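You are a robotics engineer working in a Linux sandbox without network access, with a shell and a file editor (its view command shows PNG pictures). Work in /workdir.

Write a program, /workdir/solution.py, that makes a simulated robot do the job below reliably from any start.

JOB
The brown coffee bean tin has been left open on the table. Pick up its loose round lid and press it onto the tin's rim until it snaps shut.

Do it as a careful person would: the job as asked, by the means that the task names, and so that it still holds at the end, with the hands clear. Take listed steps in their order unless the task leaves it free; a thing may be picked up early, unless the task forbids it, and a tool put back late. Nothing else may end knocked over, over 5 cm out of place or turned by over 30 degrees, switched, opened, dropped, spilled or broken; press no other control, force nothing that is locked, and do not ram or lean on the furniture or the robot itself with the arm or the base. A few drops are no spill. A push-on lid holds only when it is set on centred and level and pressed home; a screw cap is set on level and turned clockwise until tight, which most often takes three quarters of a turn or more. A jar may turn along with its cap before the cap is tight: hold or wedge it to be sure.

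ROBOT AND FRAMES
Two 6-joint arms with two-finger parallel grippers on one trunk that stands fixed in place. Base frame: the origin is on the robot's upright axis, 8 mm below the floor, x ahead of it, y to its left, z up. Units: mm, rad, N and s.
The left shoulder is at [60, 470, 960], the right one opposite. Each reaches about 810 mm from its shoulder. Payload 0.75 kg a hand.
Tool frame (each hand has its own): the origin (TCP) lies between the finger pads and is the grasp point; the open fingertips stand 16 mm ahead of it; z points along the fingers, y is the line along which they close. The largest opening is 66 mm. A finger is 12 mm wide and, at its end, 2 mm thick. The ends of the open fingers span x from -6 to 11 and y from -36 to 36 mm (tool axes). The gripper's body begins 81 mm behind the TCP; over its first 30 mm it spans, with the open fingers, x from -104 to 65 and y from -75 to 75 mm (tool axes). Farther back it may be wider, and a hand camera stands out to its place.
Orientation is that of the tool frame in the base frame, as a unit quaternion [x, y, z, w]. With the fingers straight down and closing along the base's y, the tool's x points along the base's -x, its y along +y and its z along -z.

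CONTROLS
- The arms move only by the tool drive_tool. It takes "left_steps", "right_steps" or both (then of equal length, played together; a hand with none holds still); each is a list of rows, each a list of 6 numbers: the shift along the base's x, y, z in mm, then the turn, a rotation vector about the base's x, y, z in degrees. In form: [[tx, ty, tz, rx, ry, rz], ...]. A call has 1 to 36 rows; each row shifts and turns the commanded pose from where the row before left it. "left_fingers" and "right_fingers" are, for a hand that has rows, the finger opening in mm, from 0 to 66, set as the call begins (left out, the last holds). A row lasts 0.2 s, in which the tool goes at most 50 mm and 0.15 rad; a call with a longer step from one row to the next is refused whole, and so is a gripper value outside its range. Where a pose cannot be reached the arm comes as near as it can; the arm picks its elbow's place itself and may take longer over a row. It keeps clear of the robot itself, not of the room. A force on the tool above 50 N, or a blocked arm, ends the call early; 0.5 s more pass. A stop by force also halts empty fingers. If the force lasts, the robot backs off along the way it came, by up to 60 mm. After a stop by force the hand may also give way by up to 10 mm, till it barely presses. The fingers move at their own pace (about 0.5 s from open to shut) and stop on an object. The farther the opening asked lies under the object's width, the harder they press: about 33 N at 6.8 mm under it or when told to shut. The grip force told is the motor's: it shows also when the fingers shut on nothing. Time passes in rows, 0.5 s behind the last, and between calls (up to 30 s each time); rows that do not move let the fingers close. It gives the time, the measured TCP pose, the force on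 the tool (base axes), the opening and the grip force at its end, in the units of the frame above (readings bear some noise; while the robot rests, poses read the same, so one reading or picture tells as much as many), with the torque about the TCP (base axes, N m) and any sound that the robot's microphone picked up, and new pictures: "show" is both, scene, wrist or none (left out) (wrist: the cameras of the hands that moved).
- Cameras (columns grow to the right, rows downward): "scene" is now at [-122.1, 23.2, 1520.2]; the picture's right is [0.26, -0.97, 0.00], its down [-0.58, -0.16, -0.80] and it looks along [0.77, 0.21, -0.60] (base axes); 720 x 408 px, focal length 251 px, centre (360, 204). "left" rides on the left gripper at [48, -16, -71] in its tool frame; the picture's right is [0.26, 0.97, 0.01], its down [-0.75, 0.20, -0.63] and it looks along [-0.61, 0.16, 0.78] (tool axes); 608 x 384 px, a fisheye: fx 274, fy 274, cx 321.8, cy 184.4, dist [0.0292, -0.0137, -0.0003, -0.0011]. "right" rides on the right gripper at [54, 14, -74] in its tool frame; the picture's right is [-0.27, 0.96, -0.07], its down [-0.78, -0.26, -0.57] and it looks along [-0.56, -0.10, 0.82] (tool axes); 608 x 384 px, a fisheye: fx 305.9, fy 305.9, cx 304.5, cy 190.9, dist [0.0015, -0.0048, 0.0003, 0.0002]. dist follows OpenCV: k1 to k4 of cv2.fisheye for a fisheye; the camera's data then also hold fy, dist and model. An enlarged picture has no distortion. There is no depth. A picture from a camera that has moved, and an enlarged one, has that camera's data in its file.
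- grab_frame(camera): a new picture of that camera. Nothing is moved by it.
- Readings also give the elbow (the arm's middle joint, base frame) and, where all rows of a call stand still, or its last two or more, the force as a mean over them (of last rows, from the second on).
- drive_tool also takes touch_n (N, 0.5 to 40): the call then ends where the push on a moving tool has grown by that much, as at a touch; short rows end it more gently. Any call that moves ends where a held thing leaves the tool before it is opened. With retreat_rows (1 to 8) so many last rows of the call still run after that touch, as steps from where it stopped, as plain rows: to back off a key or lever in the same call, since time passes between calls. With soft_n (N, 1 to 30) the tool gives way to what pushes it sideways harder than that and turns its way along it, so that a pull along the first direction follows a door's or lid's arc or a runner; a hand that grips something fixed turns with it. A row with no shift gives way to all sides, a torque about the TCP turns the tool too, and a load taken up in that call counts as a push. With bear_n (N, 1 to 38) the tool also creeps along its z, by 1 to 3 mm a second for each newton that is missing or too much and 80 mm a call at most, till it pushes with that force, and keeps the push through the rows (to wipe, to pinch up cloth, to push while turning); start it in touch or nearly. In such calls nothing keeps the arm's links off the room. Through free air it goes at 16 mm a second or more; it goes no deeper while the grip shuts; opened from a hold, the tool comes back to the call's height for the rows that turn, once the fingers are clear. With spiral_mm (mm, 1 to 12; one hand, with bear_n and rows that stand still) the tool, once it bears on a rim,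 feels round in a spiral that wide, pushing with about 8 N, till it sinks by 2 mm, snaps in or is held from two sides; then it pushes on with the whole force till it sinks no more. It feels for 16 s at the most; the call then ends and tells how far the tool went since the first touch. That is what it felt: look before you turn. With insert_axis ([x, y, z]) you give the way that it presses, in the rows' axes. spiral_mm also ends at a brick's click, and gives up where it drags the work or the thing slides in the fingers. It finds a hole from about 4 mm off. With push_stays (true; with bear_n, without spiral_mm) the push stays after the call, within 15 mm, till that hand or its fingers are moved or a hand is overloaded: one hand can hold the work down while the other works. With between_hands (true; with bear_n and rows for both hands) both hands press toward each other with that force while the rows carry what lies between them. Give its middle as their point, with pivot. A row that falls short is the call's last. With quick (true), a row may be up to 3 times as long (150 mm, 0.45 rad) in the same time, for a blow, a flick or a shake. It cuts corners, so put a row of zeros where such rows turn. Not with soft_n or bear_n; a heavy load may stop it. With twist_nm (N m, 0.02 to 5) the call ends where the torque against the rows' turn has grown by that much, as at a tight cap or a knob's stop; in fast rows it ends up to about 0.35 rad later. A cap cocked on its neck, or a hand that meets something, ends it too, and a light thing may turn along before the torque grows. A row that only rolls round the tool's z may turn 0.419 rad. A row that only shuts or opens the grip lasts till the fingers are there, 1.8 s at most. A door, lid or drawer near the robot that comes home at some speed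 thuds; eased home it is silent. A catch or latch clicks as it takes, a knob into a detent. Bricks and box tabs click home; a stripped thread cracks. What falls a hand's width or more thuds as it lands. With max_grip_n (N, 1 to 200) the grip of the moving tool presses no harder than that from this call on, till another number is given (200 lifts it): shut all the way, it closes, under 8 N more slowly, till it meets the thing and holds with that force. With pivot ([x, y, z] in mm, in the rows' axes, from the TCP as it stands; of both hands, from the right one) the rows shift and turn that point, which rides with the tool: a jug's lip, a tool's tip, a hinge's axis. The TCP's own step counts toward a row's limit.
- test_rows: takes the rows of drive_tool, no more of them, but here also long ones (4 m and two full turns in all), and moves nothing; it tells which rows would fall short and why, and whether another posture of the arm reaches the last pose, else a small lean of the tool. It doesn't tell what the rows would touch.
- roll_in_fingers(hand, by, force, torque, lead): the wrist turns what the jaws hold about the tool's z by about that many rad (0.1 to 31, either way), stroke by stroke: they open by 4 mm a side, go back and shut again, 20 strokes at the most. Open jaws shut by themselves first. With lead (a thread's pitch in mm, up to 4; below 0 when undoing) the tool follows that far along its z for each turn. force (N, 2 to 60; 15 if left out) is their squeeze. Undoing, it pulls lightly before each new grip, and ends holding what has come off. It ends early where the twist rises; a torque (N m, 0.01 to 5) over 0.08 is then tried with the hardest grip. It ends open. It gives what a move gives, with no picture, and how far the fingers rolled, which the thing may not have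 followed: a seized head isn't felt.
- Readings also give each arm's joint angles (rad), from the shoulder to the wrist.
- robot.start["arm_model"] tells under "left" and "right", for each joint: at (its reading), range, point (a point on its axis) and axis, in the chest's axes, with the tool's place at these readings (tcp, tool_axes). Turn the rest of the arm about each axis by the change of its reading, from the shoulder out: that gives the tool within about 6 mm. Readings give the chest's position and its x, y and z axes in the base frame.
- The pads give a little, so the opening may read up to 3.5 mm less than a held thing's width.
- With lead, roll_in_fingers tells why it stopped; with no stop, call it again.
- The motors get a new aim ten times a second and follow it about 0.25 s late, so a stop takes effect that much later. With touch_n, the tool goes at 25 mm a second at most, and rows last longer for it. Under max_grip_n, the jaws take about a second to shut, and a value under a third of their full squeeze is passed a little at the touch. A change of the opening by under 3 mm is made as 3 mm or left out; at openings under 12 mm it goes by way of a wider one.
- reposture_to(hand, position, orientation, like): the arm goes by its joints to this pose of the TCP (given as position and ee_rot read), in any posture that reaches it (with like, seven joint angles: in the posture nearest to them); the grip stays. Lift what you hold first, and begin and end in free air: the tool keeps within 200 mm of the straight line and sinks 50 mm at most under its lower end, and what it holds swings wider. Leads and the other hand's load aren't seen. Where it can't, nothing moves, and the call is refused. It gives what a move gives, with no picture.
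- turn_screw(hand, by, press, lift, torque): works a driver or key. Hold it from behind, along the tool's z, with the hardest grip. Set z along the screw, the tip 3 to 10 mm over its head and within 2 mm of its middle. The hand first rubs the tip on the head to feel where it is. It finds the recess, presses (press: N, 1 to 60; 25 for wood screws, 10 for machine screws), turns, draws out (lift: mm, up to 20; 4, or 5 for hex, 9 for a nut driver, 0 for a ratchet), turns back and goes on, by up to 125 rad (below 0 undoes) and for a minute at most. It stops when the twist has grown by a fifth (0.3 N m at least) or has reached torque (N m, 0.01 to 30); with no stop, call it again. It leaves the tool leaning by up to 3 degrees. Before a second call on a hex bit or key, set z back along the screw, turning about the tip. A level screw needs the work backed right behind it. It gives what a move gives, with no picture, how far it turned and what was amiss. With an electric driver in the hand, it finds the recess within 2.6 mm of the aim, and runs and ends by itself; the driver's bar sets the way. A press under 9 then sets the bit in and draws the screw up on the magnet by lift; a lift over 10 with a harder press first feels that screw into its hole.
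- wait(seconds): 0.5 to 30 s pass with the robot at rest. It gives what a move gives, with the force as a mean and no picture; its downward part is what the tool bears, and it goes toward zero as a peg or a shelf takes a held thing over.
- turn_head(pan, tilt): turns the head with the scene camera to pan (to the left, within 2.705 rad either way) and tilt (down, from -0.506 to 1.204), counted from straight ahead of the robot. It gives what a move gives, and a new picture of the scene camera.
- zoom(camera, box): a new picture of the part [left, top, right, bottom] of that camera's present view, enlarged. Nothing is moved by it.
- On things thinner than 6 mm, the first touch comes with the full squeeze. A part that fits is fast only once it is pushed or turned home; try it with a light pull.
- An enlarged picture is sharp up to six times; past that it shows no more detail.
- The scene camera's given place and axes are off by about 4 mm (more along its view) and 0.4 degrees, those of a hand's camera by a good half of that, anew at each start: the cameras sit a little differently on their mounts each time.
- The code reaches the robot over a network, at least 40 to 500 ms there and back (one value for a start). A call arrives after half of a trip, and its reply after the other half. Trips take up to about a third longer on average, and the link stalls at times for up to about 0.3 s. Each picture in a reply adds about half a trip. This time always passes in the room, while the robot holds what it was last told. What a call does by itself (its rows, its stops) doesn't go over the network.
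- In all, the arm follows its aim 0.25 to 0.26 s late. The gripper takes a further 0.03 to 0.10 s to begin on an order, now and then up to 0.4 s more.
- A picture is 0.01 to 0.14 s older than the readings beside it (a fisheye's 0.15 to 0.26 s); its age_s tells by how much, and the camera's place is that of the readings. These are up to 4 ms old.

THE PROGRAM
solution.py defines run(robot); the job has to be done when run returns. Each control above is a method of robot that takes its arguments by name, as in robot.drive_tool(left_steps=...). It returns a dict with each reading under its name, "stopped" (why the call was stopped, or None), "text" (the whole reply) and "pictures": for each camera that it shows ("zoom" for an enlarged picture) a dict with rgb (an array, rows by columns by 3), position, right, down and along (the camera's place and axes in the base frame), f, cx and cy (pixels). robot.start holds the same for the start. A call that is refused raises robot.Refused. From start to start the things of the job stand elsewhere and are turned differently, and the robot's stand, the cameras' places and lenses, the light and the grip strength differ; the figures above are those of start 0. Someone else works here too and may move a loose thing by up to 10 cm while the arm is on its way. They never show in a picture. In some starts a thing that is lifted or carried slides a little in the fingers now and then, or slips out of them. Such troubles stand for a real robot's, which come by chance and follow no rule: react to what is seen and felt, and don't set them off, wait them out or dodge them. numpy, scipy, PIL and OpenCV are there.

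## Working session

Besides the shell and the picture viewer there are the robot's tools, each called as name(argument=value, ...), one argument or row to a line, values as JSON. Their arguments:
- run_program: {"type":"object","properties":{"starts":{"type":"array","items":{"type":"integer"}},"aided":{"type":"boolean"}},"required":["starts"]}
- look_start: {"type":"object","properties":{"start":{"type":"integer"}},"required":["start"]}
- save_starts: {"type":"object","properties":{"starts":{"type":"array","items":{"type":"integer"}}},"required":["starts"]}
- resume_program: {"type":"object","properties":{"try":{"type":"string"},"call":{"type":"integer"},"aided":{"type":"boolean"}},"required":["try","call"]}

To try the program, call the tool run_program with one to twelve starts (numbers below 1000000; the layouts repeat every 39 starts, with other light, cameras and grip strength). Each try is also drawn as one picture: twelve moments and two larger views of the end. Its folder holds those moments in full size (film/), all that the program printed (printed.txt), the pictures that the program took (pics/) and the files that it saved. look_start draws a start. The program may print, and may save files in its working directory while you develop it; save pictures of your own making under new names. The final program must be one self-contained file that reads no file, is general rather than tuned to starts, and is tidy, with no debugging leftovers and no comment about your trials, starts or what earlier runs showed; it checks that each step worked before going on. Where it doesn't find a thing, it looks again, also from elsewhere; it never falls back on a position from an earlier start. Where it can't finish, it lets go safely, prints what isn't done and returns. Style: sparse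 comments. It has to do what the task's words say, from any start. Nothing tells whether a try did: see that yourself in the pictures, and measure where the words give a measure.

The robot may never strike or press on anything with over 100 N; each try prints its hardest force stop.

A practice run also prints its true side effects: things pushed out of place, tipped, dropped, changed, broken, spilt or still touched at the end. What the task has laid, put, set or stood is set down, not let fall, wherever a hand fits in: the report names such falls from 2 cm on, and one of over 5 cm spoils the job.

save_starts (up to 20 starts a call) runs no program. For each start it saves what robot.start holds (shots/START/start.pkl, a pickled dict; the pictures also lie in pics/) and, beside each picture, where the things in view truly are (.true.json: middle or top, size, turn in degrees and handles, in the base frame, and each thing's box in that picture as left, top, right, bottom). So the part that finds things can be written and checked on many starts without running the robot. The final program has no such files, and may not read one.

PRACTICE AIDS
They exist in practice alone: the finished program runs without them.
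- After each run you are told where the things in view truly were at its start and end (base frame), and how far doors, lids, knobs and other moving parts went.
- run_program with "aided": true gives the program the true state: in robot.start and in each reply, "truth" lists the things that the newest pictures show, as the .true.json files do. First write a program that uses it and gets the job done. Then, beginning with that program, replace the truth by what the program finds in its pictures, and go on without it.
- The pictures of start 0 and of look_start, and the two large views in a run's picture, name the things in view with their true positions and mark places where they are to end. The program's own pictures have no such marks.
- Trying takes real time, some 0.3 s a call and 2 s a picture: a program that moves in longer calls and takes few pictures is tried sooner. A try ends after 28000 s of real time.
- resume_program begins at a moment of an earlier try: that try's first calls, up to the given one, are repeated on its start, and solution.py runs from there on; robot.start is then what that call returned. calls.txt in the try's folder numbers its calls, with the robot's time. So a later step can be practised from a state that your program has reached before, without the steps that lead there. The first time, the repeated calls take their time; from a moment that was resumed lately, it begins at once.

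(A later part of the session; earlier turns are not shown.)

```bash
cd /workdir && cat src_p2/c_arm.py src_p2/d_plan.py
```

```text
class Arm:
    """One arm: its kinematics, and moves that make up for the sag and friction of its joints."""

    STIFFNESS = np.array([300.0, 185.0, 330.0, 190.0, 190.0, 190.0]) * 1000
    ZERO_ERROR = np.array([0.7, 0.7, 0.7, 2.5, 2.5, 2.5]) * DEG
    LEVEL_WRIST = np.array([0, 0, 2, 0, -1, np.pi / 2])
    FINGER = np.array([[2, 2, 10, 6], [0, 8, -10, 12], [0, 22, -40, 24], [0, 15, -70, 22]], float)
    PALM = np.array([[0, 55, -93, 25], [0, -55, -93, 25], [0, 0, -93, 30], [-82, 0, -115, 32], [-45, 0, -115, 25],
                     [0, 0, -135, 35], [0, 0, -170, 32], [0, 0, -200, 40]], float)

    def __init__(self, rig, name):
        self.rig, self.name = rig, name
        self.sign = 1 if name == "right" else -1
        model = rig.last["arm_model"][name]
        points = np.array(model["point"]) + rig.last["chest position"]
        self.shoulder = points[1]
        upper = points[3] - points[1]
        self.upper, self.fore = norm(upper), norm(points[5] - points[3])
        self.hand = norm(np.array(model["tcp"]) - model["point"][5])
        self.crank = np.arctan2(upper @ heading(self.sign * model["at"][0]), upper[2]) - model["at"][1]
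        self.range = np.delete(model["range"], 2, axis=0)
        self.zero, self.lean, self.bias, self.push = np.zeros(6), np.zeros(6), np.zeros((2, 6)), np.zeros(3)
        self.rest = self.solve(self.shoulder + [250, 0, 130], np.diag([-1.0, 1, -1]))
        self.load = None
        self.lens_support = -1.0
        self.mount_camera(View(rig.last["pictures"][name]))
        self.guess_aim()

    def mount_camera(self, view):
        """The camera's pose on the hand, set right by the open fingers that show in its picture."""
        p, R = self.read_pose()
        fingers = fit(view, Fingers(p, R, self.opening), 2.5)
        if fingers.support > self.lens_support:
            self.lens_support = fingers.support
            self.lens = Body((view.p - (fingers.p if fingers.support > 0.5 else p)) @ R, R.T @ view.R)

    def guess_aim(self):
        self.goal, self.aim_known = self.q, False
        self.aim = self.pose(self.q - self.zero + self.band(self.q).mean(0))

    def calibrate(self, seen, known):
        """Shift the joints' zeros till a thing that the hand's camera saw is about where it is known to be."""
        q, p, R = self.q, self.p, self.R

        def carried(change):
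            new_p, new_R = self.pose(q + change)
            return seen.moved(new_p - p, rotvec(new_R @ R.T), p)

        def miss(change):
            body = carried(change)
            return np.r_[(body.p - known.p) / 3, (body.axis - known.axis) / DEG, change / self.ZERO_ERROR]

        change = least_squares(miss, np.zeros(6)).x
        self.set_zero(self.zero + change)
        return carried(change)

    def set_zero(self, zero):
        self.zero, self.goal = zero, self.goal + zero - self.zero

    def read(self, what):
        return np.array(self.rig.last[f"{self.name}_{what}"], float)

    def read_pose(self):
        return self.read("position"), Rotation.from_quat(self.read("ee_rot")).as_matrix()

    @property
    def q(self):
        rounded = np.delete(self.read("joint angles"), 2)
        exact = self.solve(*self.read_pose(), rounded, room=-0.1)
        return self.zero + (rounded if exact is None or norm(exact - rounded) > 0.05 else exact)

    @property
    def p(self):
        return self.pose(self.q)[0]

    @property
    def R(self):
        return self.pose(self.q)[1]

    @property
    def opening(self):
        return float(self.read("grip_width"))

    def solve(self, p, R, near=None, room=0.1):
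        """Joint angles that reach a pose with some room to their limits, or None."""
        w = p - self.hand * R[:, 2] - self.shoulder
        d = norm(w)
        if not 150 < d < self.upper + self.fore - max(200 * room, 0.1):
            return None
        rise = np.arcsin(w[2] / d)
        upper = rise + np.arccos((self.upper ** 2 + d * d - self.fore ** 2) / (2 * self.upper * d))
        fore = rise - np.arccos((self.fore ** 2 + d * d - self.upper ** 2) / (2 * self.fore * d))
        lift = np.pi / 2 - upper - self.crank
        M = Rotation.from_euler("ZY", [bearing(w), -fore]).as_matrix().T @ (R[:, ::-1] * [1, 1, -1])
        found = [np.array([self.sign * bearing(w), lift, np.pi / 2 - fore - lift,
                           self.sign * np.arctan2(s * M[1, 0], -s * M[2, 0]), s * np.arccos(np.clip(M[0, 0], -1, 1)),
                           self.sign * np.arctan2(s * M[0, 1], s * M[0, 2])]) for s in (1, -1)]
        q = min(found, key=lambda q: abs(q[3]) if near is None else norm(q - near))
        return q if np.minimum(q - self.range[:, 0], self.range[:, 1] - q).min() > room else None

    def chain(self, q):
        """Elbow, wrist and tool axes."""
        s = self.sign
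        lift = q[1] + self.crank
        elbow = self.shoulder + self.upper * (heading(s * q[0]) * np.sin(lift) + UP * np.cos(lift))
        F = Rotation.from_euler("ZY", [s * q[0], q[1] + q[2] - np.pi / 2]).as_matrix()
        M = F @ Rotation.from_euler("XYX", [s * q[3], q[4], s * q[5]]).as_matrix()
        return elbow, elbow + self.fore * F[:, 0], M[:, ::-1] * [-1, 1, 1]

    def pose(self, q):
        _, wrist, R = self.chain(q)
        return wrist + self.hand * R[:, 2], R

    def balls(self, q, opening):
        """Centres and radii of balls that fill the arm; the first four are the ends of the fingers."""
        elbow, wrist, R = self.chain(q)
        fingers = (self.FINGER + [0, opening / 2, 0, 0])[:, None] * [[1, 1, 1, 1], [1, -1, 1, 1]]
        hand = np.vstack([fingers.reshape(-1, 4), self.PALM, [*self.lens.place(-8 * UP), 18]])
        links = np.vstack([np.linspace(elbow, wrist, 6, endpoint=False), np.linspace(self.shoulder, elbow, 6)])
        centres = wrist + (hand[:, :3] + self.hand * UP) @ R.T
        return np.vstack([centres, links]), np.r_[hand[:, 3], np.full(len(links), 40.0)]

    def band(self, q):
        """How far the command leads each joint while it turns backward, and while it turns forward."""
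        elbow = np.sin(q[1] + q[2]) + 0.25 * np.sin(q[1] + q[2] + q[4])
        shoulder = 1.8 * np.sin(q[1] + self.crank) + elbow
        return self.bias + 1e-3 * np.array([[-2.3, -10 - 16.3 * shoulder, 5 - 18 * elbow, -6, -5, -6],
                                            [2.3, 8 - 6.2 * shoulder, 9 - 7 * elbow, 6, 3, 6]])

    def strain(self, q, force):
        """The lead of the joints that makes the fingertips push with a force."""
        if not np.any(force):
            return 0.0
        tips = np.array([p + TIP * R[:, 2] for p, R in map(self.pose, q + 1e-4 * np.eye(7, 6, -1))])
        return (tips[1:] - tips[0]) / 1e-4 @ force / self.STIFFNESS

    def drive(self, rows, fingers=None, **options):
        if fingers is not None:
            options[f"{self.name}_fingers"] = float(fingers)
        reply = self.rig.call("drive_tool", **{f"{self.name}_steps": np.asarray(rows, float).tolist()}, **options)
        if reply["stopped"] or "out of reach" in reply["text"] or "would meet" in reply["text"]:
            self.guess_aim()
            raise Setback(f"the {self.name} arm stopped short ({reply['stopped'] or 'out of reach'})")

    def follow(self, path, push=(0, 0, 0), free=True, **options):
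        """Lead the joints along a path, ending with a push. The first row takes up the slack."""
        origin = self.q
        path = np.vstack([origin, path])
        steps = np.diff(path, axis=0)
        turning = np.abs(steps).sum(0) > 8e-4
        pushes = np.linspace(self.push if np.any(push) else push, push, len(path))
        rows, aim = [], self.aim
        for q, step, force in zip(path, np.vstack([steps[:1], steps]), pushes):
            self.lean = np.where(turning & (step != 0), np.sign(step), self.lean)
            low, high = self.band(q)
            p, R = self.pose(q - self.zero + low + (high - low) * (self.lean + 1) / 2 + self.strain(q, force))
            shift, turn = p - aim[0], rotvec(R @ aim[1].T)
            parts = int(max(norm(shift) / 49, norm(turn) / 0.145)) + 1
            rows += [np.r_[shift, turn / DEG] / parts] * parts
            aim = p, R
        self.aim, self.goal, self.push = aim, path[-1], np.array(push, float)
        rows.append(np.zeros(6))
        for first in range(0, len(rows), 36):
            self.drive(rows[first:first + 36], **options)
        if free and not np.any(push):
            moved = (self.q - origin) * self.lean > 0.004
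            self.bias[(self.lean > 0).astype(int), range(6)] += 0.5 * moved * np.clip(self.goal - self.q, -0.012, 0.012)

    def line(self, q, p, R, step):
        """Joint path of a straight move."""
        path = [q]
        p0, R0 = self.pose(path[0])
        turn = rotvec(R @ R0.T)
        count = int(max(norm(p - p0) / step, norm(turn) / 0.05)) + 1
        for share in np.arange(1, count + 1) / count:
            q = self.solve(p0 + share * (p - p0), rot(share * turn) @ R0, path[-1], room=0.03)
            if q is None or np.abs(q - path[-1]).max() > 0.6:
                raise Setback(f"the {self.name} arm can't reach")
            path.append(q)
        return path[1:]

    def go(self, places, R=None, step=10.0, **options):
        path = [self.q]
        for p in np.atleast_2d(places):
            path += self.line(path[-1], p, self.pose(self.goal)[1] if R is None else R, step)
        self.follow(path[1:], **options)

    def shift(self, move, **options):
        self.go(self.pose(self.goal)[0] + move, **options)

    def settle(self):
        """A move by the joints leaves no doubt about the pose that the arm is told."""
        p, R = self.pose(self.goal - self.zero + self.band(self.goal).mean(0))
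        self.rig.call("reposture_to", hand=self.name, position=p.tolist(),
                      orientation=Rotation.from_matrix(R).as_quat().tolist(), like=np.insert(self.goal, 2, 0).tolist())
        self.aim, self.aim_known, self.bias = (p, R), True, np.zeros((2, 6))

    def grip(self, opening, rows=1, **options):
        self.drive(np.zeros((rows, 6)), opening, **options)


class Rig:
    """The robot with its newest readings and its cameras."""

    def __init__(self, robot):
        self.robot = robot
        self.last = dict(robot.start)
        self.sounds = []
        self.arms = Arm(self, "left"), Arm(self, "right")
        self.head = self.pan = None

    def call(self, name, **arguments):
        try:
            reply = getattr(self.robot, name)(**arguments)
        except self.robot.Refused as refusal:
            for arm in self.arms:
                arm.guess_aim()
            raise Setback(f"{name} was refused: {refusal}")
        self.last.update(reply)
        self.sounds += [line for line in reply["text"].splitlines() if line.startswith("heard")]
        return reply

    @property
    def snapped(self):
        return any("snap" in sound for sound in self.sounds)

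    def wide_view(self, pan):
        if pan != self.pan:
            self.head, self.pan = View(self.call("turn_head", pan=pan, tilt=0.86)["pictures"]["scene"]), pan
        return self.scene_view(WORKSPACE @ rot(1.3 * pan * UP).T)

    def scene_view(self, points, margin=0):
        """An enlarged picture from the head around the points, blind where the arms are."""
        pixels = self.head.project(points)
        low = np.clip(pixels.min(0) - margin, 0, self.head.size - 40)
        high = np.clip(pixels.max(0) + margin, low + 40, self.head.size)
        view = View(self.call("zoom", camera="scene", box=[*low.tolist(), *high.tolist()])["pictures"]["zoom"])
        for arm in self.arms:
            for centre, radius in zip(*arm.balls(arm.q, arm.opening)):
                view.blind |= view.cover(centre + (radius + 8) * CIRCLE[::4] @ view.R.T)
            if arm.load:
                view.blind |= arm.load.held_at(arm.p, arm.R).cover(view, 15)
        return view

    def hand_view(self, arm):
        """A picture from a hand's camera, blind where the fingers are."""
        view = View(self.call("grab_frame", camera=arm.name)["pictures"][arm.name])
        view.p, view.R = arm.p + arm.R @ arm.lens.p, arm.R @ arm.lens.R
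        view.blind = Fingers(arm.p, arm.R, arm.opening).cover(view, 4)
        return view


def cheapest(options, assess):
    """The best of some (cost, option) pairs. assess gives an option's further cost and its outcome."""
    best = (np.inf, None)
    for cost, option in sorted(options, key=lambda pair: pair[0]):
        if cost >= best[0]:
            break
        further, outcome = assess(*option)
        if cost + further < best[0]:
            best = (cost + further, outcome)
    return best


class Scene:
    """Where things are, and how the arms can get at them."""

    def __init__(self, arms):
        self.arms = arms
        self.tin = self.lid = self.edge = None
        self.others = []

    def room(self, points, tin=True, table=True):
        """Distance from the points to the robot's stand, the table and what stands on it."""
        gaps = [(points[:, 0] - STAND_FRONT, points[:, 2] - STAND_TOP)]
        if table and self.edge:
            gaps.append((-self.edge.depth(points), points[:, 2] - self.edge.p[2]))
        for drum in self.others + [self.tin] * bool(tin and self.tin):
            gaps.append((norm(flat(points - drum.p)) - drum.radius, points[:, 2] - drum.p[2]))
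        return np.min([np.hypot(np.maximum(a, 0), np.maximum(b, 0)) + np.minimum(np.maximum(a, b), 0)
                       for a, b in gaps], axis=0)

    def clearance(self, arm, q, opening, **touching):
        """The arm's least room; the fingertips may come near what touching switches off."""
        centres, radii = arm.balls(q, opening)
        room = np.r_[self.room(centres[:4], **touching), self.room(centres[4:])] - radii
        if arm.load and not touching:
            room = np.r_[room, self.room(arm.load.held_at(*arm.pose(q)).hull()[::6])]
        return room.min()

    def hardship(self, arm, places, R, opening, near=None, **touching):
        """The cost of working at these places with one attitude, and the posture for the first."""
        postures = []
        for p in places:
            postures.append(arm.solve(p, R, postures[0] if postures else near))
            if postures[-1] is None:
                return np.inf, None
        room = min(self.clearance(arm, q, opening, **touching) for q in postures)
        bend = min(abs(q[4]) for q in postures)
        stretch = max(norm(arm.chain(q)[1] - arm.shoulder) for q in postures) - (arm.upper + arm.fore)
        if room < 6:
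            return np.inf, None
        return 0.1 * max(0, 32 - room) ** 2 + 150 * max(0, 0.35 - bend) + 0.2 * max(0, stretch + 60), postures[0]

    def plan_touch(self, middles, offsets, **touching):
        """How to set shut fingers on the lid at these places: the cost, and the arm, posture and offset."""
        def assess(arm, R, offset):
            places = [middle + offset - TIP * R[:, 2] + height * UP for height in (HOVER, 0) for middle in middles]
            cost, q = self.hardship(arm, places, R, 0, **touching)
            return cost, (arm, q, offset)

        options = []
        for arm, side, dip, skew in product(self.arms, (1, -1), (75, 65, 55, 48), (0, 20, -20, 40, -40)):
            reach = flat(np.mean(middles, axis=0) - arm.shoulder)
            R = attitude(bearing(reach) + skew * DEG, dip * DEG, side)
            cost = 0.02 * (75 - dip) ** 2 + 0.1 * abs(skew) + 0.01 * norm(reach) + 4 * (1 - R[:, 0] @ self.edge.inward)
            options += [(cost + 0.2 * norm(offset - offsets[0]), (arm, R, offset)) for offset in offsets]
        return cheapest(options, assess)

    def plan_slide(self, spot):
        offsets = [HOLD_BACK * self.edge.inward + aside * self.edge.along for aside in (0, 26, -26)]
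        return self.plan_touch(np.linspace(self.lid.p, spot, 3), offsets, table=False)

    def grasp_places(self, lid, R):
        """Where the tool looks from afar and from near, gets ready, slips over the rim, grips, and lifts to."""
        skew = np.clip(bearing(R[:, 2] @ self.edge.R), -25 * DEG, 25 * DEG)
        inward = heading(bearing(self.edge.inward) + skew)
        around = lid.p - lid.radius * inward - lid.height / 2 * UP + (BITE - TIP - 8 * R[2, 2]) * R[:, 2] - 2 * R[:, 0]
        ready = around - 10 * unit(flat(R[:, 2])) - 10 * inward
        # The lower finger raises the near side till the lid lies along the fingers.
        slant = np.arctan(R[:, 1] @ inward / R[2, 1]) - 2 * DEG
        grip = around + 2 * lid.radius * (np.sin(slant) * UP + (1 - np.cos(slant)) * inward) + 6 * slant * inward
        return ready + 50 * UP - 10 * inward, ready + 25 * UP, ready, around, grip, grip + 30 * UP + 25 * inward

    def plan_grasp(self, spots):
        """The best of some (cost, place) pairs for the lid to be taken at, with the arm and its posture, or None."""
        def assess(arm, spot, R):
            places = self.grasp_places(self.lid.moved(spot - self.lid.p), R)
            cost, q = self.hardship(arm, places, R, JAWS_READY, arm.LEVEL_WRIST, table=False)
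            return cost, (spot, arm, q)

        options = []
        for arm in self.arms:
            placing = self.plan_at_tin(arm, arm.sign)[0]
            for (cost, spot), skew, dip in product(spots, range(-72, 73, 6), (8, 12, 16, 20, 24)):
                R = attitude(bearing(self.edge.inward) + skew * DEG, dip * DEG, arm.sign)
                options.append((cost + placing + 0.003 * skew ** 2 + 0.06 * (dip - 8) ** 2, (arm, spot, R)))
        return cheapest(options, assess)[1]

    def slide_spots(self, depth):
        """Places so far inside the table's edge that the lid can be slid to in a straight line, with their costs."""
        lid, edge = self.lid, self.edge
        nearest = lid.p - (edge.depth(lid.p) - depth) * edge.inward
        spots = []
        for aside in range(-200, 201, 25):
            spot = nearest + aside * edge.along
            room = self.room(np.linspace(lid.p, spot, 20), table=False) - lid.radius
            if room.min() > min(12, room[0] - 1):
                spots.append((self.plan_slide(spot)[0] + 0.08 * abs(aside), spot))
        return [(cost, spot) for cost, spot in spots if cost < np.inf]

    def next_spot(self):
        """Where to slide the lid: to the edge, or else sideways past what is in the way."""
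        plan = self.plan_grasp(self.slide_spots(LEDGE))
        if plan:
            return plan[0]
        spots = [spot for _, spot in self.slide_spots(max(self.edge.depth(self.lid.p), 60))]
        expect(spots, "the lid is out of reach")
        return max(spots, key=lambda spot: min(abs((spot - self.tin.p) @ self.edge.along), 130) - 0.1 * norm(spot))

    def plan_at_tin(self, arm, side, push=None):
        """The cost of working at the tin's rim with level fingers, and the arm with its posture to look from."""
        def assess(R):
            ahead = unit(flat(R[:, 2]))
            beside = self.tin.p - (self.tin.radius + 20) * ahead
            places = [beside + 85 * UP, beside - 5 * UP, beside - 12 * UP - 35 * ahead]
            if push is not None:
                places.append(self.tin.p - 70 * push - 8 * UP - R @ NOSE)
            cost, q = self.hardship(arm, places, R, 40, arm.LEVEL_WRIST, tin=False)
            return cost + (0 if push is None else 40 * (1 - ahead @ push) ** 2), (arm, q)

        straight = bearing(self.tin.p - arm.shoulder)
        return cheapest([(0.002 * skew ** 2 + 0.05 * dip ** 2, [attitude(straight + skew * DEG, dip * DEG, side)])
                         for skew, dip in product(range(-80, 81, 10), (3, 8, 13, 18))], assess)

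    def route(self, arm, goal, opening):
        """A joint path to the goal that keeps clear, by way of raised postures if need be."""
        def escapes(q):
            p, R = arm.pose(q)
            ways = [(arm.solve(p - back * unit(flat(R[:, 2])) + up * UP, R, q, room=0.05))
                    for back, up in ((0, 60), (0, 150), (60, 30), (60, 130), (30, 230), (140, 160))]
            return [[]] + [[way] for way in ways if way is not None]

        def assess(*stops):
            path = [start]
            for stop in stops:
                span = max(norm(arm.pose(stop)[0] - arm.pose(path[-1])[0]) / 32, np.abs(stop - path[-1]).max() / 0.1)
                path += list(np.linspace(path[-1], stop, int(span) + 2)[1:])
            tips = np.array([arm.pose(q)[0] for q in path])
            room = np.array([self.clearance(arm, q, opening) for q in path])
            wanted = np.minimum(40, np.minimum(room[0] + 0.15 * norm(tips - tips[0]), room[-1] + 0.15 * norm(tips - tips[-1])))
            return max(0, (wanted - room).max() - 3) ** 2, path[1:]

        start = arm.q
        ways = [out + back + [goal] for out, back in product(escapes(start), escapes(goal))]
        return cheapest([(np.abs(np.diff([start] + way, axis=0)).sum(), way) for way in ways], assess)[1]
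```

```bash
cd /workdir && cat src_p2/e_task.py
```

```text
class Job(Rig, Scene):
    def __init__(self, robot):
        Rig.__init__(self, robot)
        Scene.__init__(self, self.arms)
        self.deeper = 0.0
        self.regrips = self.nudges = 0
        self.way_back = None

    def travel(self, arm, goal, fingers=None):
        opening = max(arm.opening, fingers or 0)
        arm.follow(self.route(arm, goal, opening), fingers=fingers, free=arm.aim_known)

    def rest(self, arm):
        if np.abs(arm.q - arm.zero - arm.rest).max() > 0.1:
            self.travel(arm, arm.rest + arm.zero)
        if not arm.aim_known:
            arm.settle()
        arm.set_zero(np.zeros(6))
        if arm.opening < 3:
            arm.load = None

    def look_closely(self, drum, shift, hide=None):
        view = self.scene_view(drum.hull(), 16)
        return fit(view, drum, shift, hidden=hide and hide.cover(view, 3))

    def confirm(self, drum, hide=None):
        now = self.look_closely(drum, [15, 15, 0], hide)
        self.note("confirm", None, now.p - drum.p, now.support, now.seen)
        expect(now.seen < 0.3 or now.support < 0.6 or norm(now.p - drum.p) < 7, "things have been moved")

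    def survey(self):
        """Find the tin and, unless a hand has it, the lid."""
        holding = any(arm.load for arm in self.arms)
        tin_found = False
        for pan in (0.0, 0.35, -0.35):
            wide = self.wide_view(pan)
            close = self.spot_tin(wide)
            if close is None:
                continue
            tin_found = True
            self.lid = None if holding else find_lid(wide, self.tin) or self.spot_lid_on_tin(close)
            self.spot_surroundings(wide)
            self.note("survey", None, pan, self.tin.p, self.tin.support, self.lid and self.lid.p, self.lid and self.edge and self.edge.depth(self.lid.p), *[o.p for o in self.others])
            if self.edge and (holding or self.lid):
                return
        expect(tin_found, "the brown tin is not in sight")
        expect(self.edge, "the table's edge is not in sight")
        self.lid = self.lid or self.look_behind_tin()

    def spot_tin(self, wide):
        """Note where the tin is and give the close picture of it, or None."""
        tin = find_tin(wide)
        if tin is None and self.tin is None:
            return None
        view = self.scene_view((tin or self.tin).hull(), 16)
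        if self.tin is None:
            found = fit(view, tin, 8)
        else:
            place = view.on_level(view.project((tin or self.tin).p - 60 * UP), self.tin.p[2] - 60) + 60 * UP
            found = fit_tin_body(view, self.tin.moved(place - self.tin.p), [10, 10, 0])
        if found.support < (0.3 if tin else 0.55):
            return None
        self.tin = found
        return view

    def spot_lid_on_tin(self, view):
        lid = find_lid_on_tin(view, self.tin, np.vstack([0 * UP, 4 * CIRCLE[::12], 20 * CIRCLE[::9]]))
        brown, uneven = face_colour(view, lid, view.blind)
        self.note("on tin", None, lid.p - self.tin.p, lid.axis / DEG, lid.support, brown, uneven)
        return lid if lid.support > 0.5 and brown > 0.8 and uneven < 0.33 else None

    def spot_surroundings(self, view):
        hidden = np.any([view.blind] + [drum.cover(view, 6) for drum in (self.tin, self.lid) if drum], axis=0)
        self.edge = self.edge or find_edge(view, (self.lid or self.tin).p, self.tin.p[2] - self.tin.height, hidden)
        if self.edge:
            self.others = find_other_tins(view, self.tin, self.edge, hidden)

    def look_behind_tin(self):
        away = unit(flat(self.tin.p - self.head.p))
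        for beyond, aside in ((70, 0), (30, 90), (30, -90)):
            above = self.tin.p + beyond * away + aside * np.cross(UP, away) + 40 * UP
            plan = self.plan_touch([above], [0 * UP])[1]
            if plan is None:
                continue
            arm, q, _ = plan
            self.travel(arm, q, fingers=0)
            view = self.hand_view(arm)
            self.rest(arm)
            tin = fit(view, self.tin, 14, 3 * DEG)
            lid = find_lid(view, tin, 2 * DEG)
            self.note("behind", arm, tin.p - self.tin.p, tin.support, lid and lid.p)
            if lid:
                return Drum(self.tin.p + flat(lid.p - tin.p) + (lid.height - tin.height) * UP, lid.radius, lid.height)
        raise Setback("the lid is not in sight")

    def see_lid(self, arm, lid, shift):
        view = self.hand_view(arm)
        found = fit(view, lid, shift, 3 * DEG, hidden=self.tin.cover(view, 5))
        there = found.support > 0.6 and found.seen > 0.25 and norm(found.p - lid.p) < 10 + 2 * shift
        expect(there, "the lid is not where it was")
        return view, found

    def touch(self, arm, p):
        """Let the fingertips down on what lies at about p, till they bear on it lightly."""
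        arm.go(p + 9 * UP, step=6)
        while arm.p[2] > p[2] - 14:
            before = arm.p[2]
            arm.go(np.r_[p[:2], before - 1], step=0.6, push=-3 * UP)
            if before - arm.p[2] < 1:
                return
        raise Setback("the fingers met nothing")

    def slide(self, spot):
        """Draw the lid to the spot with the shut fingers set on top of it."""
        arm, q, offset = self.plan_slide(spot)[1]
        R = arm.pose(q)[1]
        offset = offset - TIP * R[:, 2]
        self.travel(arm, q, fingers=0)
        lid = arm.calibrate(self.see_lid(arm, self.lid, 14)[1], self.lid)
        arm.go(lid.p + offset + 40 * UP, R)
        view, lid = self.see_lid(arm, lid, 4)
        guess = self.edge.moved(lid.p - self.lid.p).moved(0, turn_between(UP, lid.axis), lid.p)
        edge = fit(view, guess, [8, 8, 0], yaw=2 * DEG, hidden=lid.cover(view, 3) | self.tin.cover(view, 5))
        self.note("slide", arm, edge.depth(lid.p), self.edge.depth(self.lid.p), edge.support, spot - self.lid.p, arm.zero / DEG)
        if edge.support < 0.5 or guess.depth(lid.p) > 110:
            edge = guess
        move = flat(spot - self.lid.p) - (edge.depth(lid.p) - self.edge.depth(self.lid.p)) * self.edge.inward
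        if norm(move) > 130:
            move *= 1 - 45 / norm(move)
        self.touch(arm, lid.p + offset)
        self.note("touch", arm, arm.p - offset - lid.p)
        end = arm.p + move
        arm.go(arm.p, push=-5 * UP)
        arm.go(end, step=4, push=2 * unit(move) - 5 * UP)
        arm.go(arm.p + 8 * UP, step=3, free=False)
        arm.shift(32 * UP)
        depth = edge.depth(self.see_lid(arm, lid.moved(move), 6)[1].p)
        self.note("after", arm, depth)
        self.rest(arm)
        lid = self.look_closely(self.lid.moved(move), [8, 8, 1], self.tin)
        if lid.support > 0.6 and abs(self.edge.depth(lid.p) - depth) < 10:
            self.edge = self.edge.moved((self.edge.depth(lid.p) - depth) * self.edge.inward)

    def pick(self, arm, q):
        """Take the lid by its faces where it juts out over the table's edge."""
        R = arm.pose(q)[1]
        self.travel(arm, q, fingers=JAWS_READY)
        self.confirm(self.lid, self.tin)
        lid = arm.calibrate(self.see_lid(arm, self.lid, 14)[1], self.lid)
        arm.go(self.grasp_places(lid, R)[1], R)
        lid = arm.calibrate(self.see_lid(arm, lid, 3)[1], self.lid)
        self.note("near", arm, np.arcsin(-R[2, 2]) / DEG, bearing(R[:, 2] @ self.edge.R) / DEG, lid.p - self.lid.p, arm.zero / DEG)
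        ready, around, grip, lifted = np.add(self.grasp_places(lid, R)[2:], self.deeper * R[:, 2])
        arm.go(ready, R, step=6)
        arm.go(around, step=5)
        self.note("around", arm)
        arm.go(grip, step=5)
        arm.grip(0, 3)
        arm.go(lifted, step=6)
        self.note("lifted", arm)
        if arm.opening < 3:
            self.deeper = min(self.deeper + 2.5, 5)
            raise Setback("the fingers missed the lid")
        side = np.sign(R[2, 1])
        level = attitude(bearing(R[:, 2]), 0, side)
        arm.load = Drum(flat(lid.p - around) @ level + [0, side * lid.height / 2, 0], lid.radius, lid.height, level.T)
        inward = (LEDGE + 10 - self.edge.depth(self.lid.p)) * self.edge.inward
        self.way_back = arm.zero, arm.goal, grip + inward, around + inward, ready

    def put_back(self, arm):
        zero, lifted, grip, around, ready = self.way_back
        arm.set_zero(zero)
        self.travel(arm, lifted)
        arm.go(grip, step=6, free=False)
        arm.load = None
        arm.go(around, step=4, fingers=JAWS_READY + 6)
        arm.go(ready - 10 * unit(flat(arm.R[:, 2])), step=5)

    def check_hold(self, arm):
        expect(arm.opening > 3, "the lid slipped out of the fingers")
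        if arm.opening < FLAT_HOLD and self.regrips < 3:
            self.note("droop", arm)
            self.regrips += 1
            self.deeper -= 2.5
            self.put_back(arm)
            raise Setback("the lid hung askew in the fingers")

    def lay_place(self, R, load, tin):
        """Where the tool holds the lid just over the rim, with the lower finger outside the tin."""
        lid = load.held_at(np.zeros(3), R)
        corners = np.array([[-4, 0, 16], [9, 0, 16]]) @ R.T
        inward = unit(flat(lid.p - corners.mean(0)))
        p = tin.p - flat(corners.mean(0)) - (tin.radius + 5 + np.ptp(corners @ inward) / 2) * inward
        skirt = p + lid.ring(1, lid.height) - tin.p
        return p + (3 - skirt[norm(flat(skirt)) > tin.radius - 4, 2].min()) * UP

    def lay(self, arm):
        """Set the lid on the rim a little short of the middle, so that the lower finger comes free, and seat it."""
        plan = self.plan_at_tin(arm, np.sign(arm.load.axis[1]))[1]
        expect(plan, "the tin is out of reach")
        R = arm.pose(plan[1])[1]
        self.check_hold(arm)
        self.travel(arm, plan[1])
        self.confirm(self.tin)
        tin = self.tin
        for shift, height in ((14, 18), (3, 0)):
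            self.check_hold(arm)
            view = self.hand_view(arm)
            lid = arm.load.held_at(arm.p, arm.R)
            seen = fit(view, tin, shift, 3 * DEG, hidden=lid.cover(view, 5))
            found = fit_glossy(view, lid, 3, 3 * DEG, seen.cover(view, 2))
            load = (found if found.support > 0.5 else lid).moved(-arm.p, rotvec(arm.R.T), arm.p)
            self.note("tin", arm, seen.p - tin.p, seen.axis / DEG, seen.support, load.p, load.axis / DEG, found.support)
            expect(seen.support > 0.45 and norm(seen.p - tin.p) < 10 + 2 * shift, "the tin is not where it was")
            tin = arm.calibrate(seen, self.tin)
            arm.go(self.lay_place(R, load, tin) + height * UP, R, step=6)
        self.note("over", arm)
        offset = flat(load.held_at(arm.p, arm.R).p - tin.p)
        arm.grip(LID_HEIGHT + 4)
        arm.go(np.r_[arm.p[:2], tin.p[2] + 2], step=3, fingers=50)
        self.note("open", arm, offset)
        arm.shift(-30 * unit(flat(R[:, 2])), step=5)
        arm.grip(0, 2)
        arm.shift(33 * UP)
        expect(arm.opening < 3, "the lid stayed in the fingers")
        arm.load, self.nudges = None, 0
        self.nudge(arm, tin, unit(offset))

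    def nudge(self, arm, tin, out):
        """Push the side of the lid that juts out toward the tin, till the lid drops over the rim."""
        view = self.hand_view(arm)
        tin = fit_tin_body(view, tin, 3, DEG)
        lid = find_lid_on_tin(view, tin, np.outer([0, 5, 14, 24], out))
        self.note("askew", arm, tin.p - self.tin.p, tin.support, lid.p - tin.p, lid.axis / DEG, lid.support, jut(lid, tin))
        expect(tin.support > 0.35, "the tin is not where it was")
        self.nudges += 1
        if lid.support > 0.6:
            if norm(jut(lid, tin)) < 3.5 or unit(jut(lid, tin)) @ out < 0.3:
                return
            out = unit(jut(lid, tin))
        # The fingertips follow the skirt, which rises as the lid nears its seat.
        way = [tin.p + (lid.radius + NOSE_RADIUS + gap) * out - low * UP - arm.R @ NOSE
               for gap, low in ((34, 17), (15, 8.5), (-2.5, 4.5))]
        arm.go([np.r_[way[0][:2], arm.p[2]], way[0]], step=8)
        arm.go(way[1:], step=2.5)
        self.note("pushed", arm)
        arm.go([way[-1] + 15 * out, way[-1] + 35 * out + 40 * UP], step=7)

    def straighten(self):
        out = unit(jut(self.lid, self.tin))
        cost, plan = min((self.plan_at_tin(arm, arm.sign, -out) for arm in self.arms), key=lambda found: found[0])
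        self.nudges += plan is None
        expect(plan, "the lid's low side is out of reach")
        arm, q = plan
        self.travel(arm, q, fingers=0)
        tin = fit_tin_body(self.hand_view(arm), self.tin, 14, 3 * DEG)
        self.note("straighten", arm, cost, tin.p - self.tin.p, tin.support)
        expect(tin.support > 0.35 and norm(tin.p - self.tin.p) < 38, "the tin is not where it was")
        tin = arm.calibrate(tin, self.tin)
        R = arm.pose(q)[1]
        arm.go(tin.p - (tin.radius + 50) * unit(flat(R[:, 2])) + 35 * UP, R)
        self.nudge(arm, tin, out)

    def press(self):
        """Press on the lid's middle, harder and harder till it snaps."""
        plan = self.plan_touch([self.lid.p], [0 * UP], tin=False)[1]
        expect(plan, "the lid's middle is out of reach")
        arm, q, _ = plan
        R = arm.pose(q)[1]
        self.travel(arm, q, fingers=0)
        lid = self.lid
        for shift in (14, 4):
            view = self.hand_view(arm)
            seen = fit(view, lid, shift, 3 * DEG)
            self.note("top", arm, seen.p - lid.p, seen.axis / DEG, seen.support, *face_colour(view, seen, view.blind))
            expect(seen.support > 0.5 and norm(seen.p - lid.p) < 10 + 2 * shift, "the lid is not where it was")
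            lid = arm.calibrate(seen, self.lid)
            p = lid.p + flat(self.tin.p - self.lid.p) / 2 - TIP * R[:, 2] - 2 * R[:, 0]
            if shift > 4:
                arm.go(p + 35 * UP, R)
        self.touch(arm, p)
        self.nudges = 0
        for force in (6, 9, 12, 15, 18, 22, 26, 30, 34, 38, 42):
            snapped = self.snapped
            arm.go(np.r_[p[:2], arm.p[2]], push=-force * UP)
            if snapped or self.snapped and force > 22:
                break
        self.note("pressed", arm, force, arm.p - p)
        for share in (0.6, 0.2):
            arm.go(np.r_[p[:2], arm.p[2]], push=-share * force * UP)
        arm.go(arm.p + 15 * UP, step=3, free=False)

    def advance(self):
        """Look with the hands clear, then take the step that is due. Tells whether the tin is shut."""
        for arm in self.arms:
            self.rest(arm)
        self.survey()
        holder = next((arm for arm in self.arms if arm.load), None)
        if holder:
            self.lay(holder)
        elif self.lid.p[2] < self.tin.p[2] - 50:
            self.sounds = []
            plan = self.edge.depth(self.lid.p) < LEDGE + 11 and self.plan_grasp([(0, self.lid.p)])
            if plan:
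                self.pick(*plan[1:])
                self.lay(plan[1])
            else:
                self.slide(self.next_spot())
        elif self.snapped:
            return True
        elif norm(jut(self.lid, self.tin)) > 4 and self.nudges < 3:
            self.straighten()
        else:
            self.press()
        return False

    def note(self, *what):
        pass

    def run(self):
        trouble = "the lid has not snapped"
        for _ in range(20):
            try:
                if self.advance():
                    print("The lid has snapped shut on the tin.")
                    return
            except Setback as setback:
                trouble = setback
                self.note("SETBACK", None, setback)
        for arm in self.arms:
            with suppress(Setback):
                if arm.load and arm.opening > 3:
                    self.put_back(arm)
                self.rest(arm)
        print(f"Not done: the tin is not shut; {trouble}.")


def run(robot):
    Job(robot).run()
```

```bash
cd /workdir && diff src_p2/e_task.py src_hook/e_task.py; diff src_p2/a_head.py src_hook/a_head.py; diff src_p2/d_plan.py src_hook/d_plan.py; diff -r src src_hook; cat src/dbg.py src/dbg2.py; cat t7.py; cat lay.py ld.py mont.py
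```

```text
43c43
<             self.lid = None if holding else find_lid(wide, self.tin) or self.spot_lid_on_tin(close)
---
>             self.lid = None if holding else self.spot_lid_on_tin(close) or find_lid(wide, self.tin)
190,191c190,191
<     def lay_place(self, R, load, tin):
<         """Where the tool holds the lid just over the rim, with the lower finger outside the tin."""
---
>     def hook_place(self, R, load, tin):
>         """Where the tool has the low, far side of the lid's skirt against the rim's outside, and the way to that side."""
193,197c193,195
<         corners = np.array([[-4, 0, 16], [9, 0, 16]]) @ R.T
<         inward = unit(flat(lid.p - corners.mean(0)))
<         p = tin.p - flat(corners.mean(0)) - (tin.radius + 5 + np.ptp(corners @ inward) / 2) * inward
<         skirt = p + lid.ring(1, lid.height) - tin.p
<         return p + (3 - skirt[norm(flat(skirt)) > tin.radius - 4, 2].min()) * UP
---
>         far = unit(flat(lid.axis))
>         low = lid.p + tin.radius * unit(far - (far @ lid.axis) * lid.axis) - lid.height * lid.axis
>         return tin.p + tin.radius * unit(far - (far @ tin.axis) * tin.axis) - low, far
200c198
<         """Set the lid on the rim a little short of the middle, so that the lower finger comes free, and seat it."""
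---
>         """Hook the lid's far side over the rim, which centres it, and draw the lower finger out from under it."""
208c206
<         for shift, height in ((14, 18), (3, 0)):
---
>         for shift, height in ((14, 24), (3, 9), (2, -5.5)):
218c216,217
<             arm.go(self.lay_place(R, load, tin) + height * UP, R, step=6)
---
>             hook, far = self.hook_place(R, load, tin)
>             arm.go(hook + 8 * far + height * UP, R, step=6 if height > 0 else 3)
220,224c219,227
<         offset = flat(load.held_at(arm.p, arm.R).p - tin.p)
<         arm.grip(LID_HEIGHT + 4)
<         arm.go(np.r_[arm.p[:2], tin.p[2] + 2], step=3, fingers=50)
<         self.note("open", arm, offset)
<         arm.shift(-30 * unit(flat(R[:, 2])), step=5)
---
>         arm.go(hook - 5 * far + height * UP, step=2, free=False)
>         self.hand_view(arm)
>         self.note("hooked", arm)
>         arm.grip(LID_HEIGHT + 10)
>         self.hand_view(arm)
>         self.note("open", arm)
>         arm.go(arm.p - [10 * far + 4 * UP, 22 * far + 4 * UP], step=2, free=False)
>         self.hand_view(arm)
>         self.note("back", arm)
229d231
<         self.nudge(arm, tin, unit(offset))
28a29
> HOOK_DIP = 13  # degrees
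126c126
<             places = [beside + 85 * UP, beside - 5 * UP, beside - 12 * UP - 35 * ahead]
---
>             places = [beside + 90 * UP, beside + 10 * UP + 20 * ahead, beside + 10 * UP - 30 * ahead]
128,129c128,129
<                 places.append(self.tin.p - 70 * push - 8 * UP - R @ NOSE)
<             cost, q = self.hardship(arm, places, R, 40, arm.LEVEL_WRIST, tin=False)
---
>                 places += [self.tin.p - gap * push - 12 * UP - R @ NOSE for gap in (85, 48)]
>             cost, q = self.hardship(arm, places, R, 20, arm.LEVEL_WRIST, tin=False)
133,134c133,134
<         return cheapest([(0.002 * skew ** 2 + 0.05 * dip ** 2, [attitude(straight + skew * DEG, dip * DEG, side)])
<                          for skew, dip in product(range(-80, 81, 10), (3, 8, 13, 18))], assess)
---
>         return cheapest([(0.002 * skew ** 2 + 0.5 * (dip - HOOK_DIP) ** 2, [attitude(straight + skew * DEG, dip * DEG, side)])
>                          for skew, dip in product(range(-80, 81, 10), (HOOK_DIP, HOOK_DIP + 5))], assess)

np.set_printoptions(precision=1,suppress=True,linewidth=200)
TR={}
def tr(r):
    for x in r.get('truth',[]):
        if x['name'].startswith('kenya'): TR['tin']=x
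        if x['name'].startswith('brazil'): TR['other']=x
    for x in r.get('truth',[]):
        if x['name']=='lid' and max(x['size'])>80 and not ('other' in TR and norm(np.subtract(x['centre'],TR['other']['centre'])[:2])<10):
            if x['centre'][2]<800 or 'other' in TR or 'lid' not in TR or norm(np.subtract(x['centre'],TR['lid']['centre']))<100: TR['lid']=x
    return TR
def extra(r):
    return [l for l in r['text'].split('\n') if l and not l.startswith(('left_','right_','chest','head','time','left j','right j')) and 'of its own' not in l]
def sh(a,tag=''):
    R=a.R;r=a.rig.last
    t=tr(r)
    print(tag,'t',r['time_s'],'p',a.p,'err',a.p-a.pose(a.goal)[0],'dq',(1e3*(a.q-a.goal)).round().astype(int),'dip %.1f'%(-np.degrees(np.arcsin(R[2,2]))),'F',a.read('force').round().astype(int),'w',a.opening,extra(r) or '',[(k,[int(v) for v in t[k]['centre']],t[k]['tilt']) for k in('lid','tin') if k in t])
def zm(rig,P,w=35):
    cam=View(rig.call('grab_frame',camera='scene')['pictures']['scene']) if not hasattr(rig,'cam') else rig.cam
    tr(rig.last)
    rig.cam=cam
    u,v=cam.project(P)
    return rig.call('zoom',camera='scene',box=[u-w,v-w,u+w,v+w])
def bear(A,pts,M,fs):
    rows=[]
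    for P,ff in zip(pts,fs):
        q=A.solve(P,M,A.q);A.goal=q
        lo,hi=A.band(q)
        p,Rr=A.pose(q+lo+(hi-lo)*(A.lean+1)/2+A.strain(q,ff))
        rows.append([*(p-A.aim[0]),*rotvec(Rr@A.aim[1].T)/DEG]);A.aim=p,Rr
    return extra(A.rig.call('drive_tool',**{A.name+'_steps':np.array(rows).tolist()}))

import pickle
def _f(x):
    if isinstance(x,np.ndarray): return '['+' '.join('%.1f'%v for v in x)+']'
    if isinstance(x,(float,np.floating)): return '%.2f'%x
    return str(x)
LOG=open('log.txt','w')
NC=[0]
def _note(self,tag,arm=None,*what):
    t=TR
    s='#%d %s '%(NC[0],tag)
    if arm: s+='%s p%s err%s F%s w%.1f | '%(arm.name[0],_f(arm.p),_f(arm.p-arm.pose(arm.goal)[0]),arm.read('force').round().astype(int),arm.opening)
    s+=' '.join(_f(x) for x in what)+' || '+' '.join('%s%s/%d'%(k,[int(v) for v in t[k]['centre']],t[k]['tilt']) for k in('lid','tin') if k in t)
    print(s,file=LOG,flush=True)
Job.note=_note
_call=Rig.call
def call(self,name,**k):
    r=_call(self,name,**k);NC[0]+=1;tr(r)
    e=extra(r) if name in('drive_tool','reposture_to') else None
    if e: print('#%d'%NC[0],e,file=LOG,flush=True)
    return r
Rig.call=call
_fit=fit
def fit(view,body,*a,**k):
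    b=_fit(view,body,*a,**k)
    if not hasattr(view,'im'): view.im=np.ascontiguousarray(view.rgb[...,::-1].astype('u1'));view.n=NC[0];view.k=0
    view.im[cv2.morphologyEx(view.blind.astype('u1'),cv2.MORPH_GRADIENT,np.ones((2,2)))>0]=(255,0,255)
    c=(0,255,0) if b.support>0.6 else (0,0,255)
    for u in b.trace(view)[1]: cv2.circle(view.im,tuple(int(x) for x in np.clip(u*16,-1e5,1e5)),12,c,-1,cv2.LINE_AA,4)
    cv2.putText(view.im,'%s %.2f %.2f'%(type(b).__name__,b.support,b.seen),(3,34+14*view.k),0,.45,c,1);view.k+=1
    cv2.imwrite('fit%03d.jpg'%view.n,view.im,[cv2.IMWRITE_JPEG_QUALITY,92])
    return b

FL=open('follow.txt','w')
_follow=Arm.follow
def follow(self,path,push=(0,0,0),free=True,**k):
    q0=self.q;b=self.bias.copy()
    _follow(self,path,push,free,**k)
    if free and not np.any(push):
        P=np.vstack([q0,path])
        print(NC[0],self.sign,*[ '%.2f'%(1e3*x) for x in np.r_[self.goal-self.zero,self.goal-q0,P[-1]-P[-2],self.goal-self.q,b[(self.lean>0).astype(int),range(6)],self.lean/1e3]],file=FL,flush=True)
Arm.follow=follow

def _dump(v,tag,*more):
    pickle.dump((dict(p=v.p,R=v.R,f=v.f,c=v.c,dist=v.dist,size=v.size,blind=np.packbits(v.blind),rgb=cv2.imencode('.png',v.rgb.round().astype('u1'))[1]),dict(TR),[m and (m.p,m.R) for m in more]),open('%s%03d.pkl'%(tag,NC[0]),'wb'))
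_flot=find_lid_on_tin
def find_lid_on_tin(view,tin,*a,**k):
    _dump(view,'on',tin)
    return _flot(view,tin,*a,**k)
_sv=Rig.scene_view
def scene_view(self,*a,**k):
    v=_sv(self,*a,**k);_dump(v,'head',self.tin,self.lid,self.edge);return v
Rig.scene_view=scene_view
from lib import *
job=Job(Fake(0))
for s in range(39):
    o=truth(s);T=np.array(o['kenya bean tin']['centre'])
    job.tin=Drum(T+58*UP,42,116);job.edge=Edge([200,0,T[2]-58],np.eye(3))
    out=[]
    for arm in job.arms:
      for dip in (-8,-4,3):
        def assess(R,skew):
            ahead=unit(flat(R[:,2]));b=job.tin.p-58*ahead
            c,q=job.hardship(arm,[b+90*UP,b,b-6*UP-35*ahead],R,30,arm.LEVEL_WRIST,tin=False)
            return c,(skew,q)
        c,r=cheapest([(0.002*k*k,[attitude(bearing(T-arm.shoulder)+k*DEG,dip*DEG,arm.sign),k]) for k in range(-80,81,10)],assess)
        out.append('%3.0f/%3d'%(c,r[0]) if r else '   -   ')
    print(s,T.astype(int),*out)
import pickle,json,numpy as np
def truth(s):
    out={}
    for c in('scene','left','right'):
        t=json.load(open(f'shots/{s}/pics/000_{c}.true.json'))
        for x in t['things']:
            n=x['name']
            if n=='lid':
                if x['size'][0]<80: n='jarlid'
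                elif x['centre'][2]>790: n='brazil bean tin'
            out[n]=x
    return out
if __name__=='__main__':
  for s in range(39):
    o=truth(s)
    T=np.array(o['kenya bean tin']['centre']);L=np.array(o['lid']['centre'])
    B=np.array(o['brazil bean tin']['centre']) if 'brazil bean tin' in o else None
    d=T-L
    print(s,'tin',T,'lid',L,o['lid']['size'],o['lid']['tilt'],'d %.0f ang %.0f'%(np.hypot(*d[:2]),np.degrees(np.arctan2(d[1],d[0]))), 'brazil',None if B is None else (B[:2],round(np.hypot(*(B-L)[:2]))), 'reachL(tin) %.0f R(lid) %.0f L(lid) %.0f R(tin) %.0f'%(np.hypot(T[0]-60,T[1]-470),np.hypot(L[0]-60,L[1]+470),np.hypot(L[0]-60,L[1]-470),np.hypot(T[0]-60,T[1]+470)))
import json,cv2,numpy as np,sys
sys.path.insert(0,'/workdir/src')
np.set_printoptions(precision=2,suppress=True,linewidth=200)
def data(f):
    d=json.load(open(f[:-4]+'.json'));d['rgb']=np.ascontiguousarray(cv2.imread(f)[...,::-1]);return d
import pickle
class Fake:
    def __init__(s,n=0): s.start=pickle.load(open(f'/workdir/shots/{n}/start.pkl','rb'))
import sys,cv2,numpy as np,os
def mont(files,out,cols=2,w=720,h=408):
    ims=[]
    for f in files:
        im=cv2.imread(f) if isinstance(f,str) else f
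        s=min(w/im.shape[1],h/im.shape[0]);im=cv2.resize(im,None,fx=s,fy=s,interpolation=cv2.INTER_AREA)[:h,:w]
        c=np.zeros((h,w,3),'u1');c[:im.shape[0],:im.shape[1]]=im
        if isinstance(f,str): cv2.putText(c,'/'.join(f.split('/')[-3::2])[:-4],(3,14),0,.45,(0,255,255),1)
        ims.append(c)
    while len(ims)%cols: ims.append(np.zeros((h,w,3),'u1'))
    cv2.imwrite(out,np.vstack([np.hstack(ims[i:i+cols]) for i in range(0,len(ims),cols)]))
if __name__=='__main__':
    w=int(sys.argv[2]);mont(sys.argv[3:],'/workdir/pics/v.png',int(sys.argv[1]),w,int(w*.6))
```

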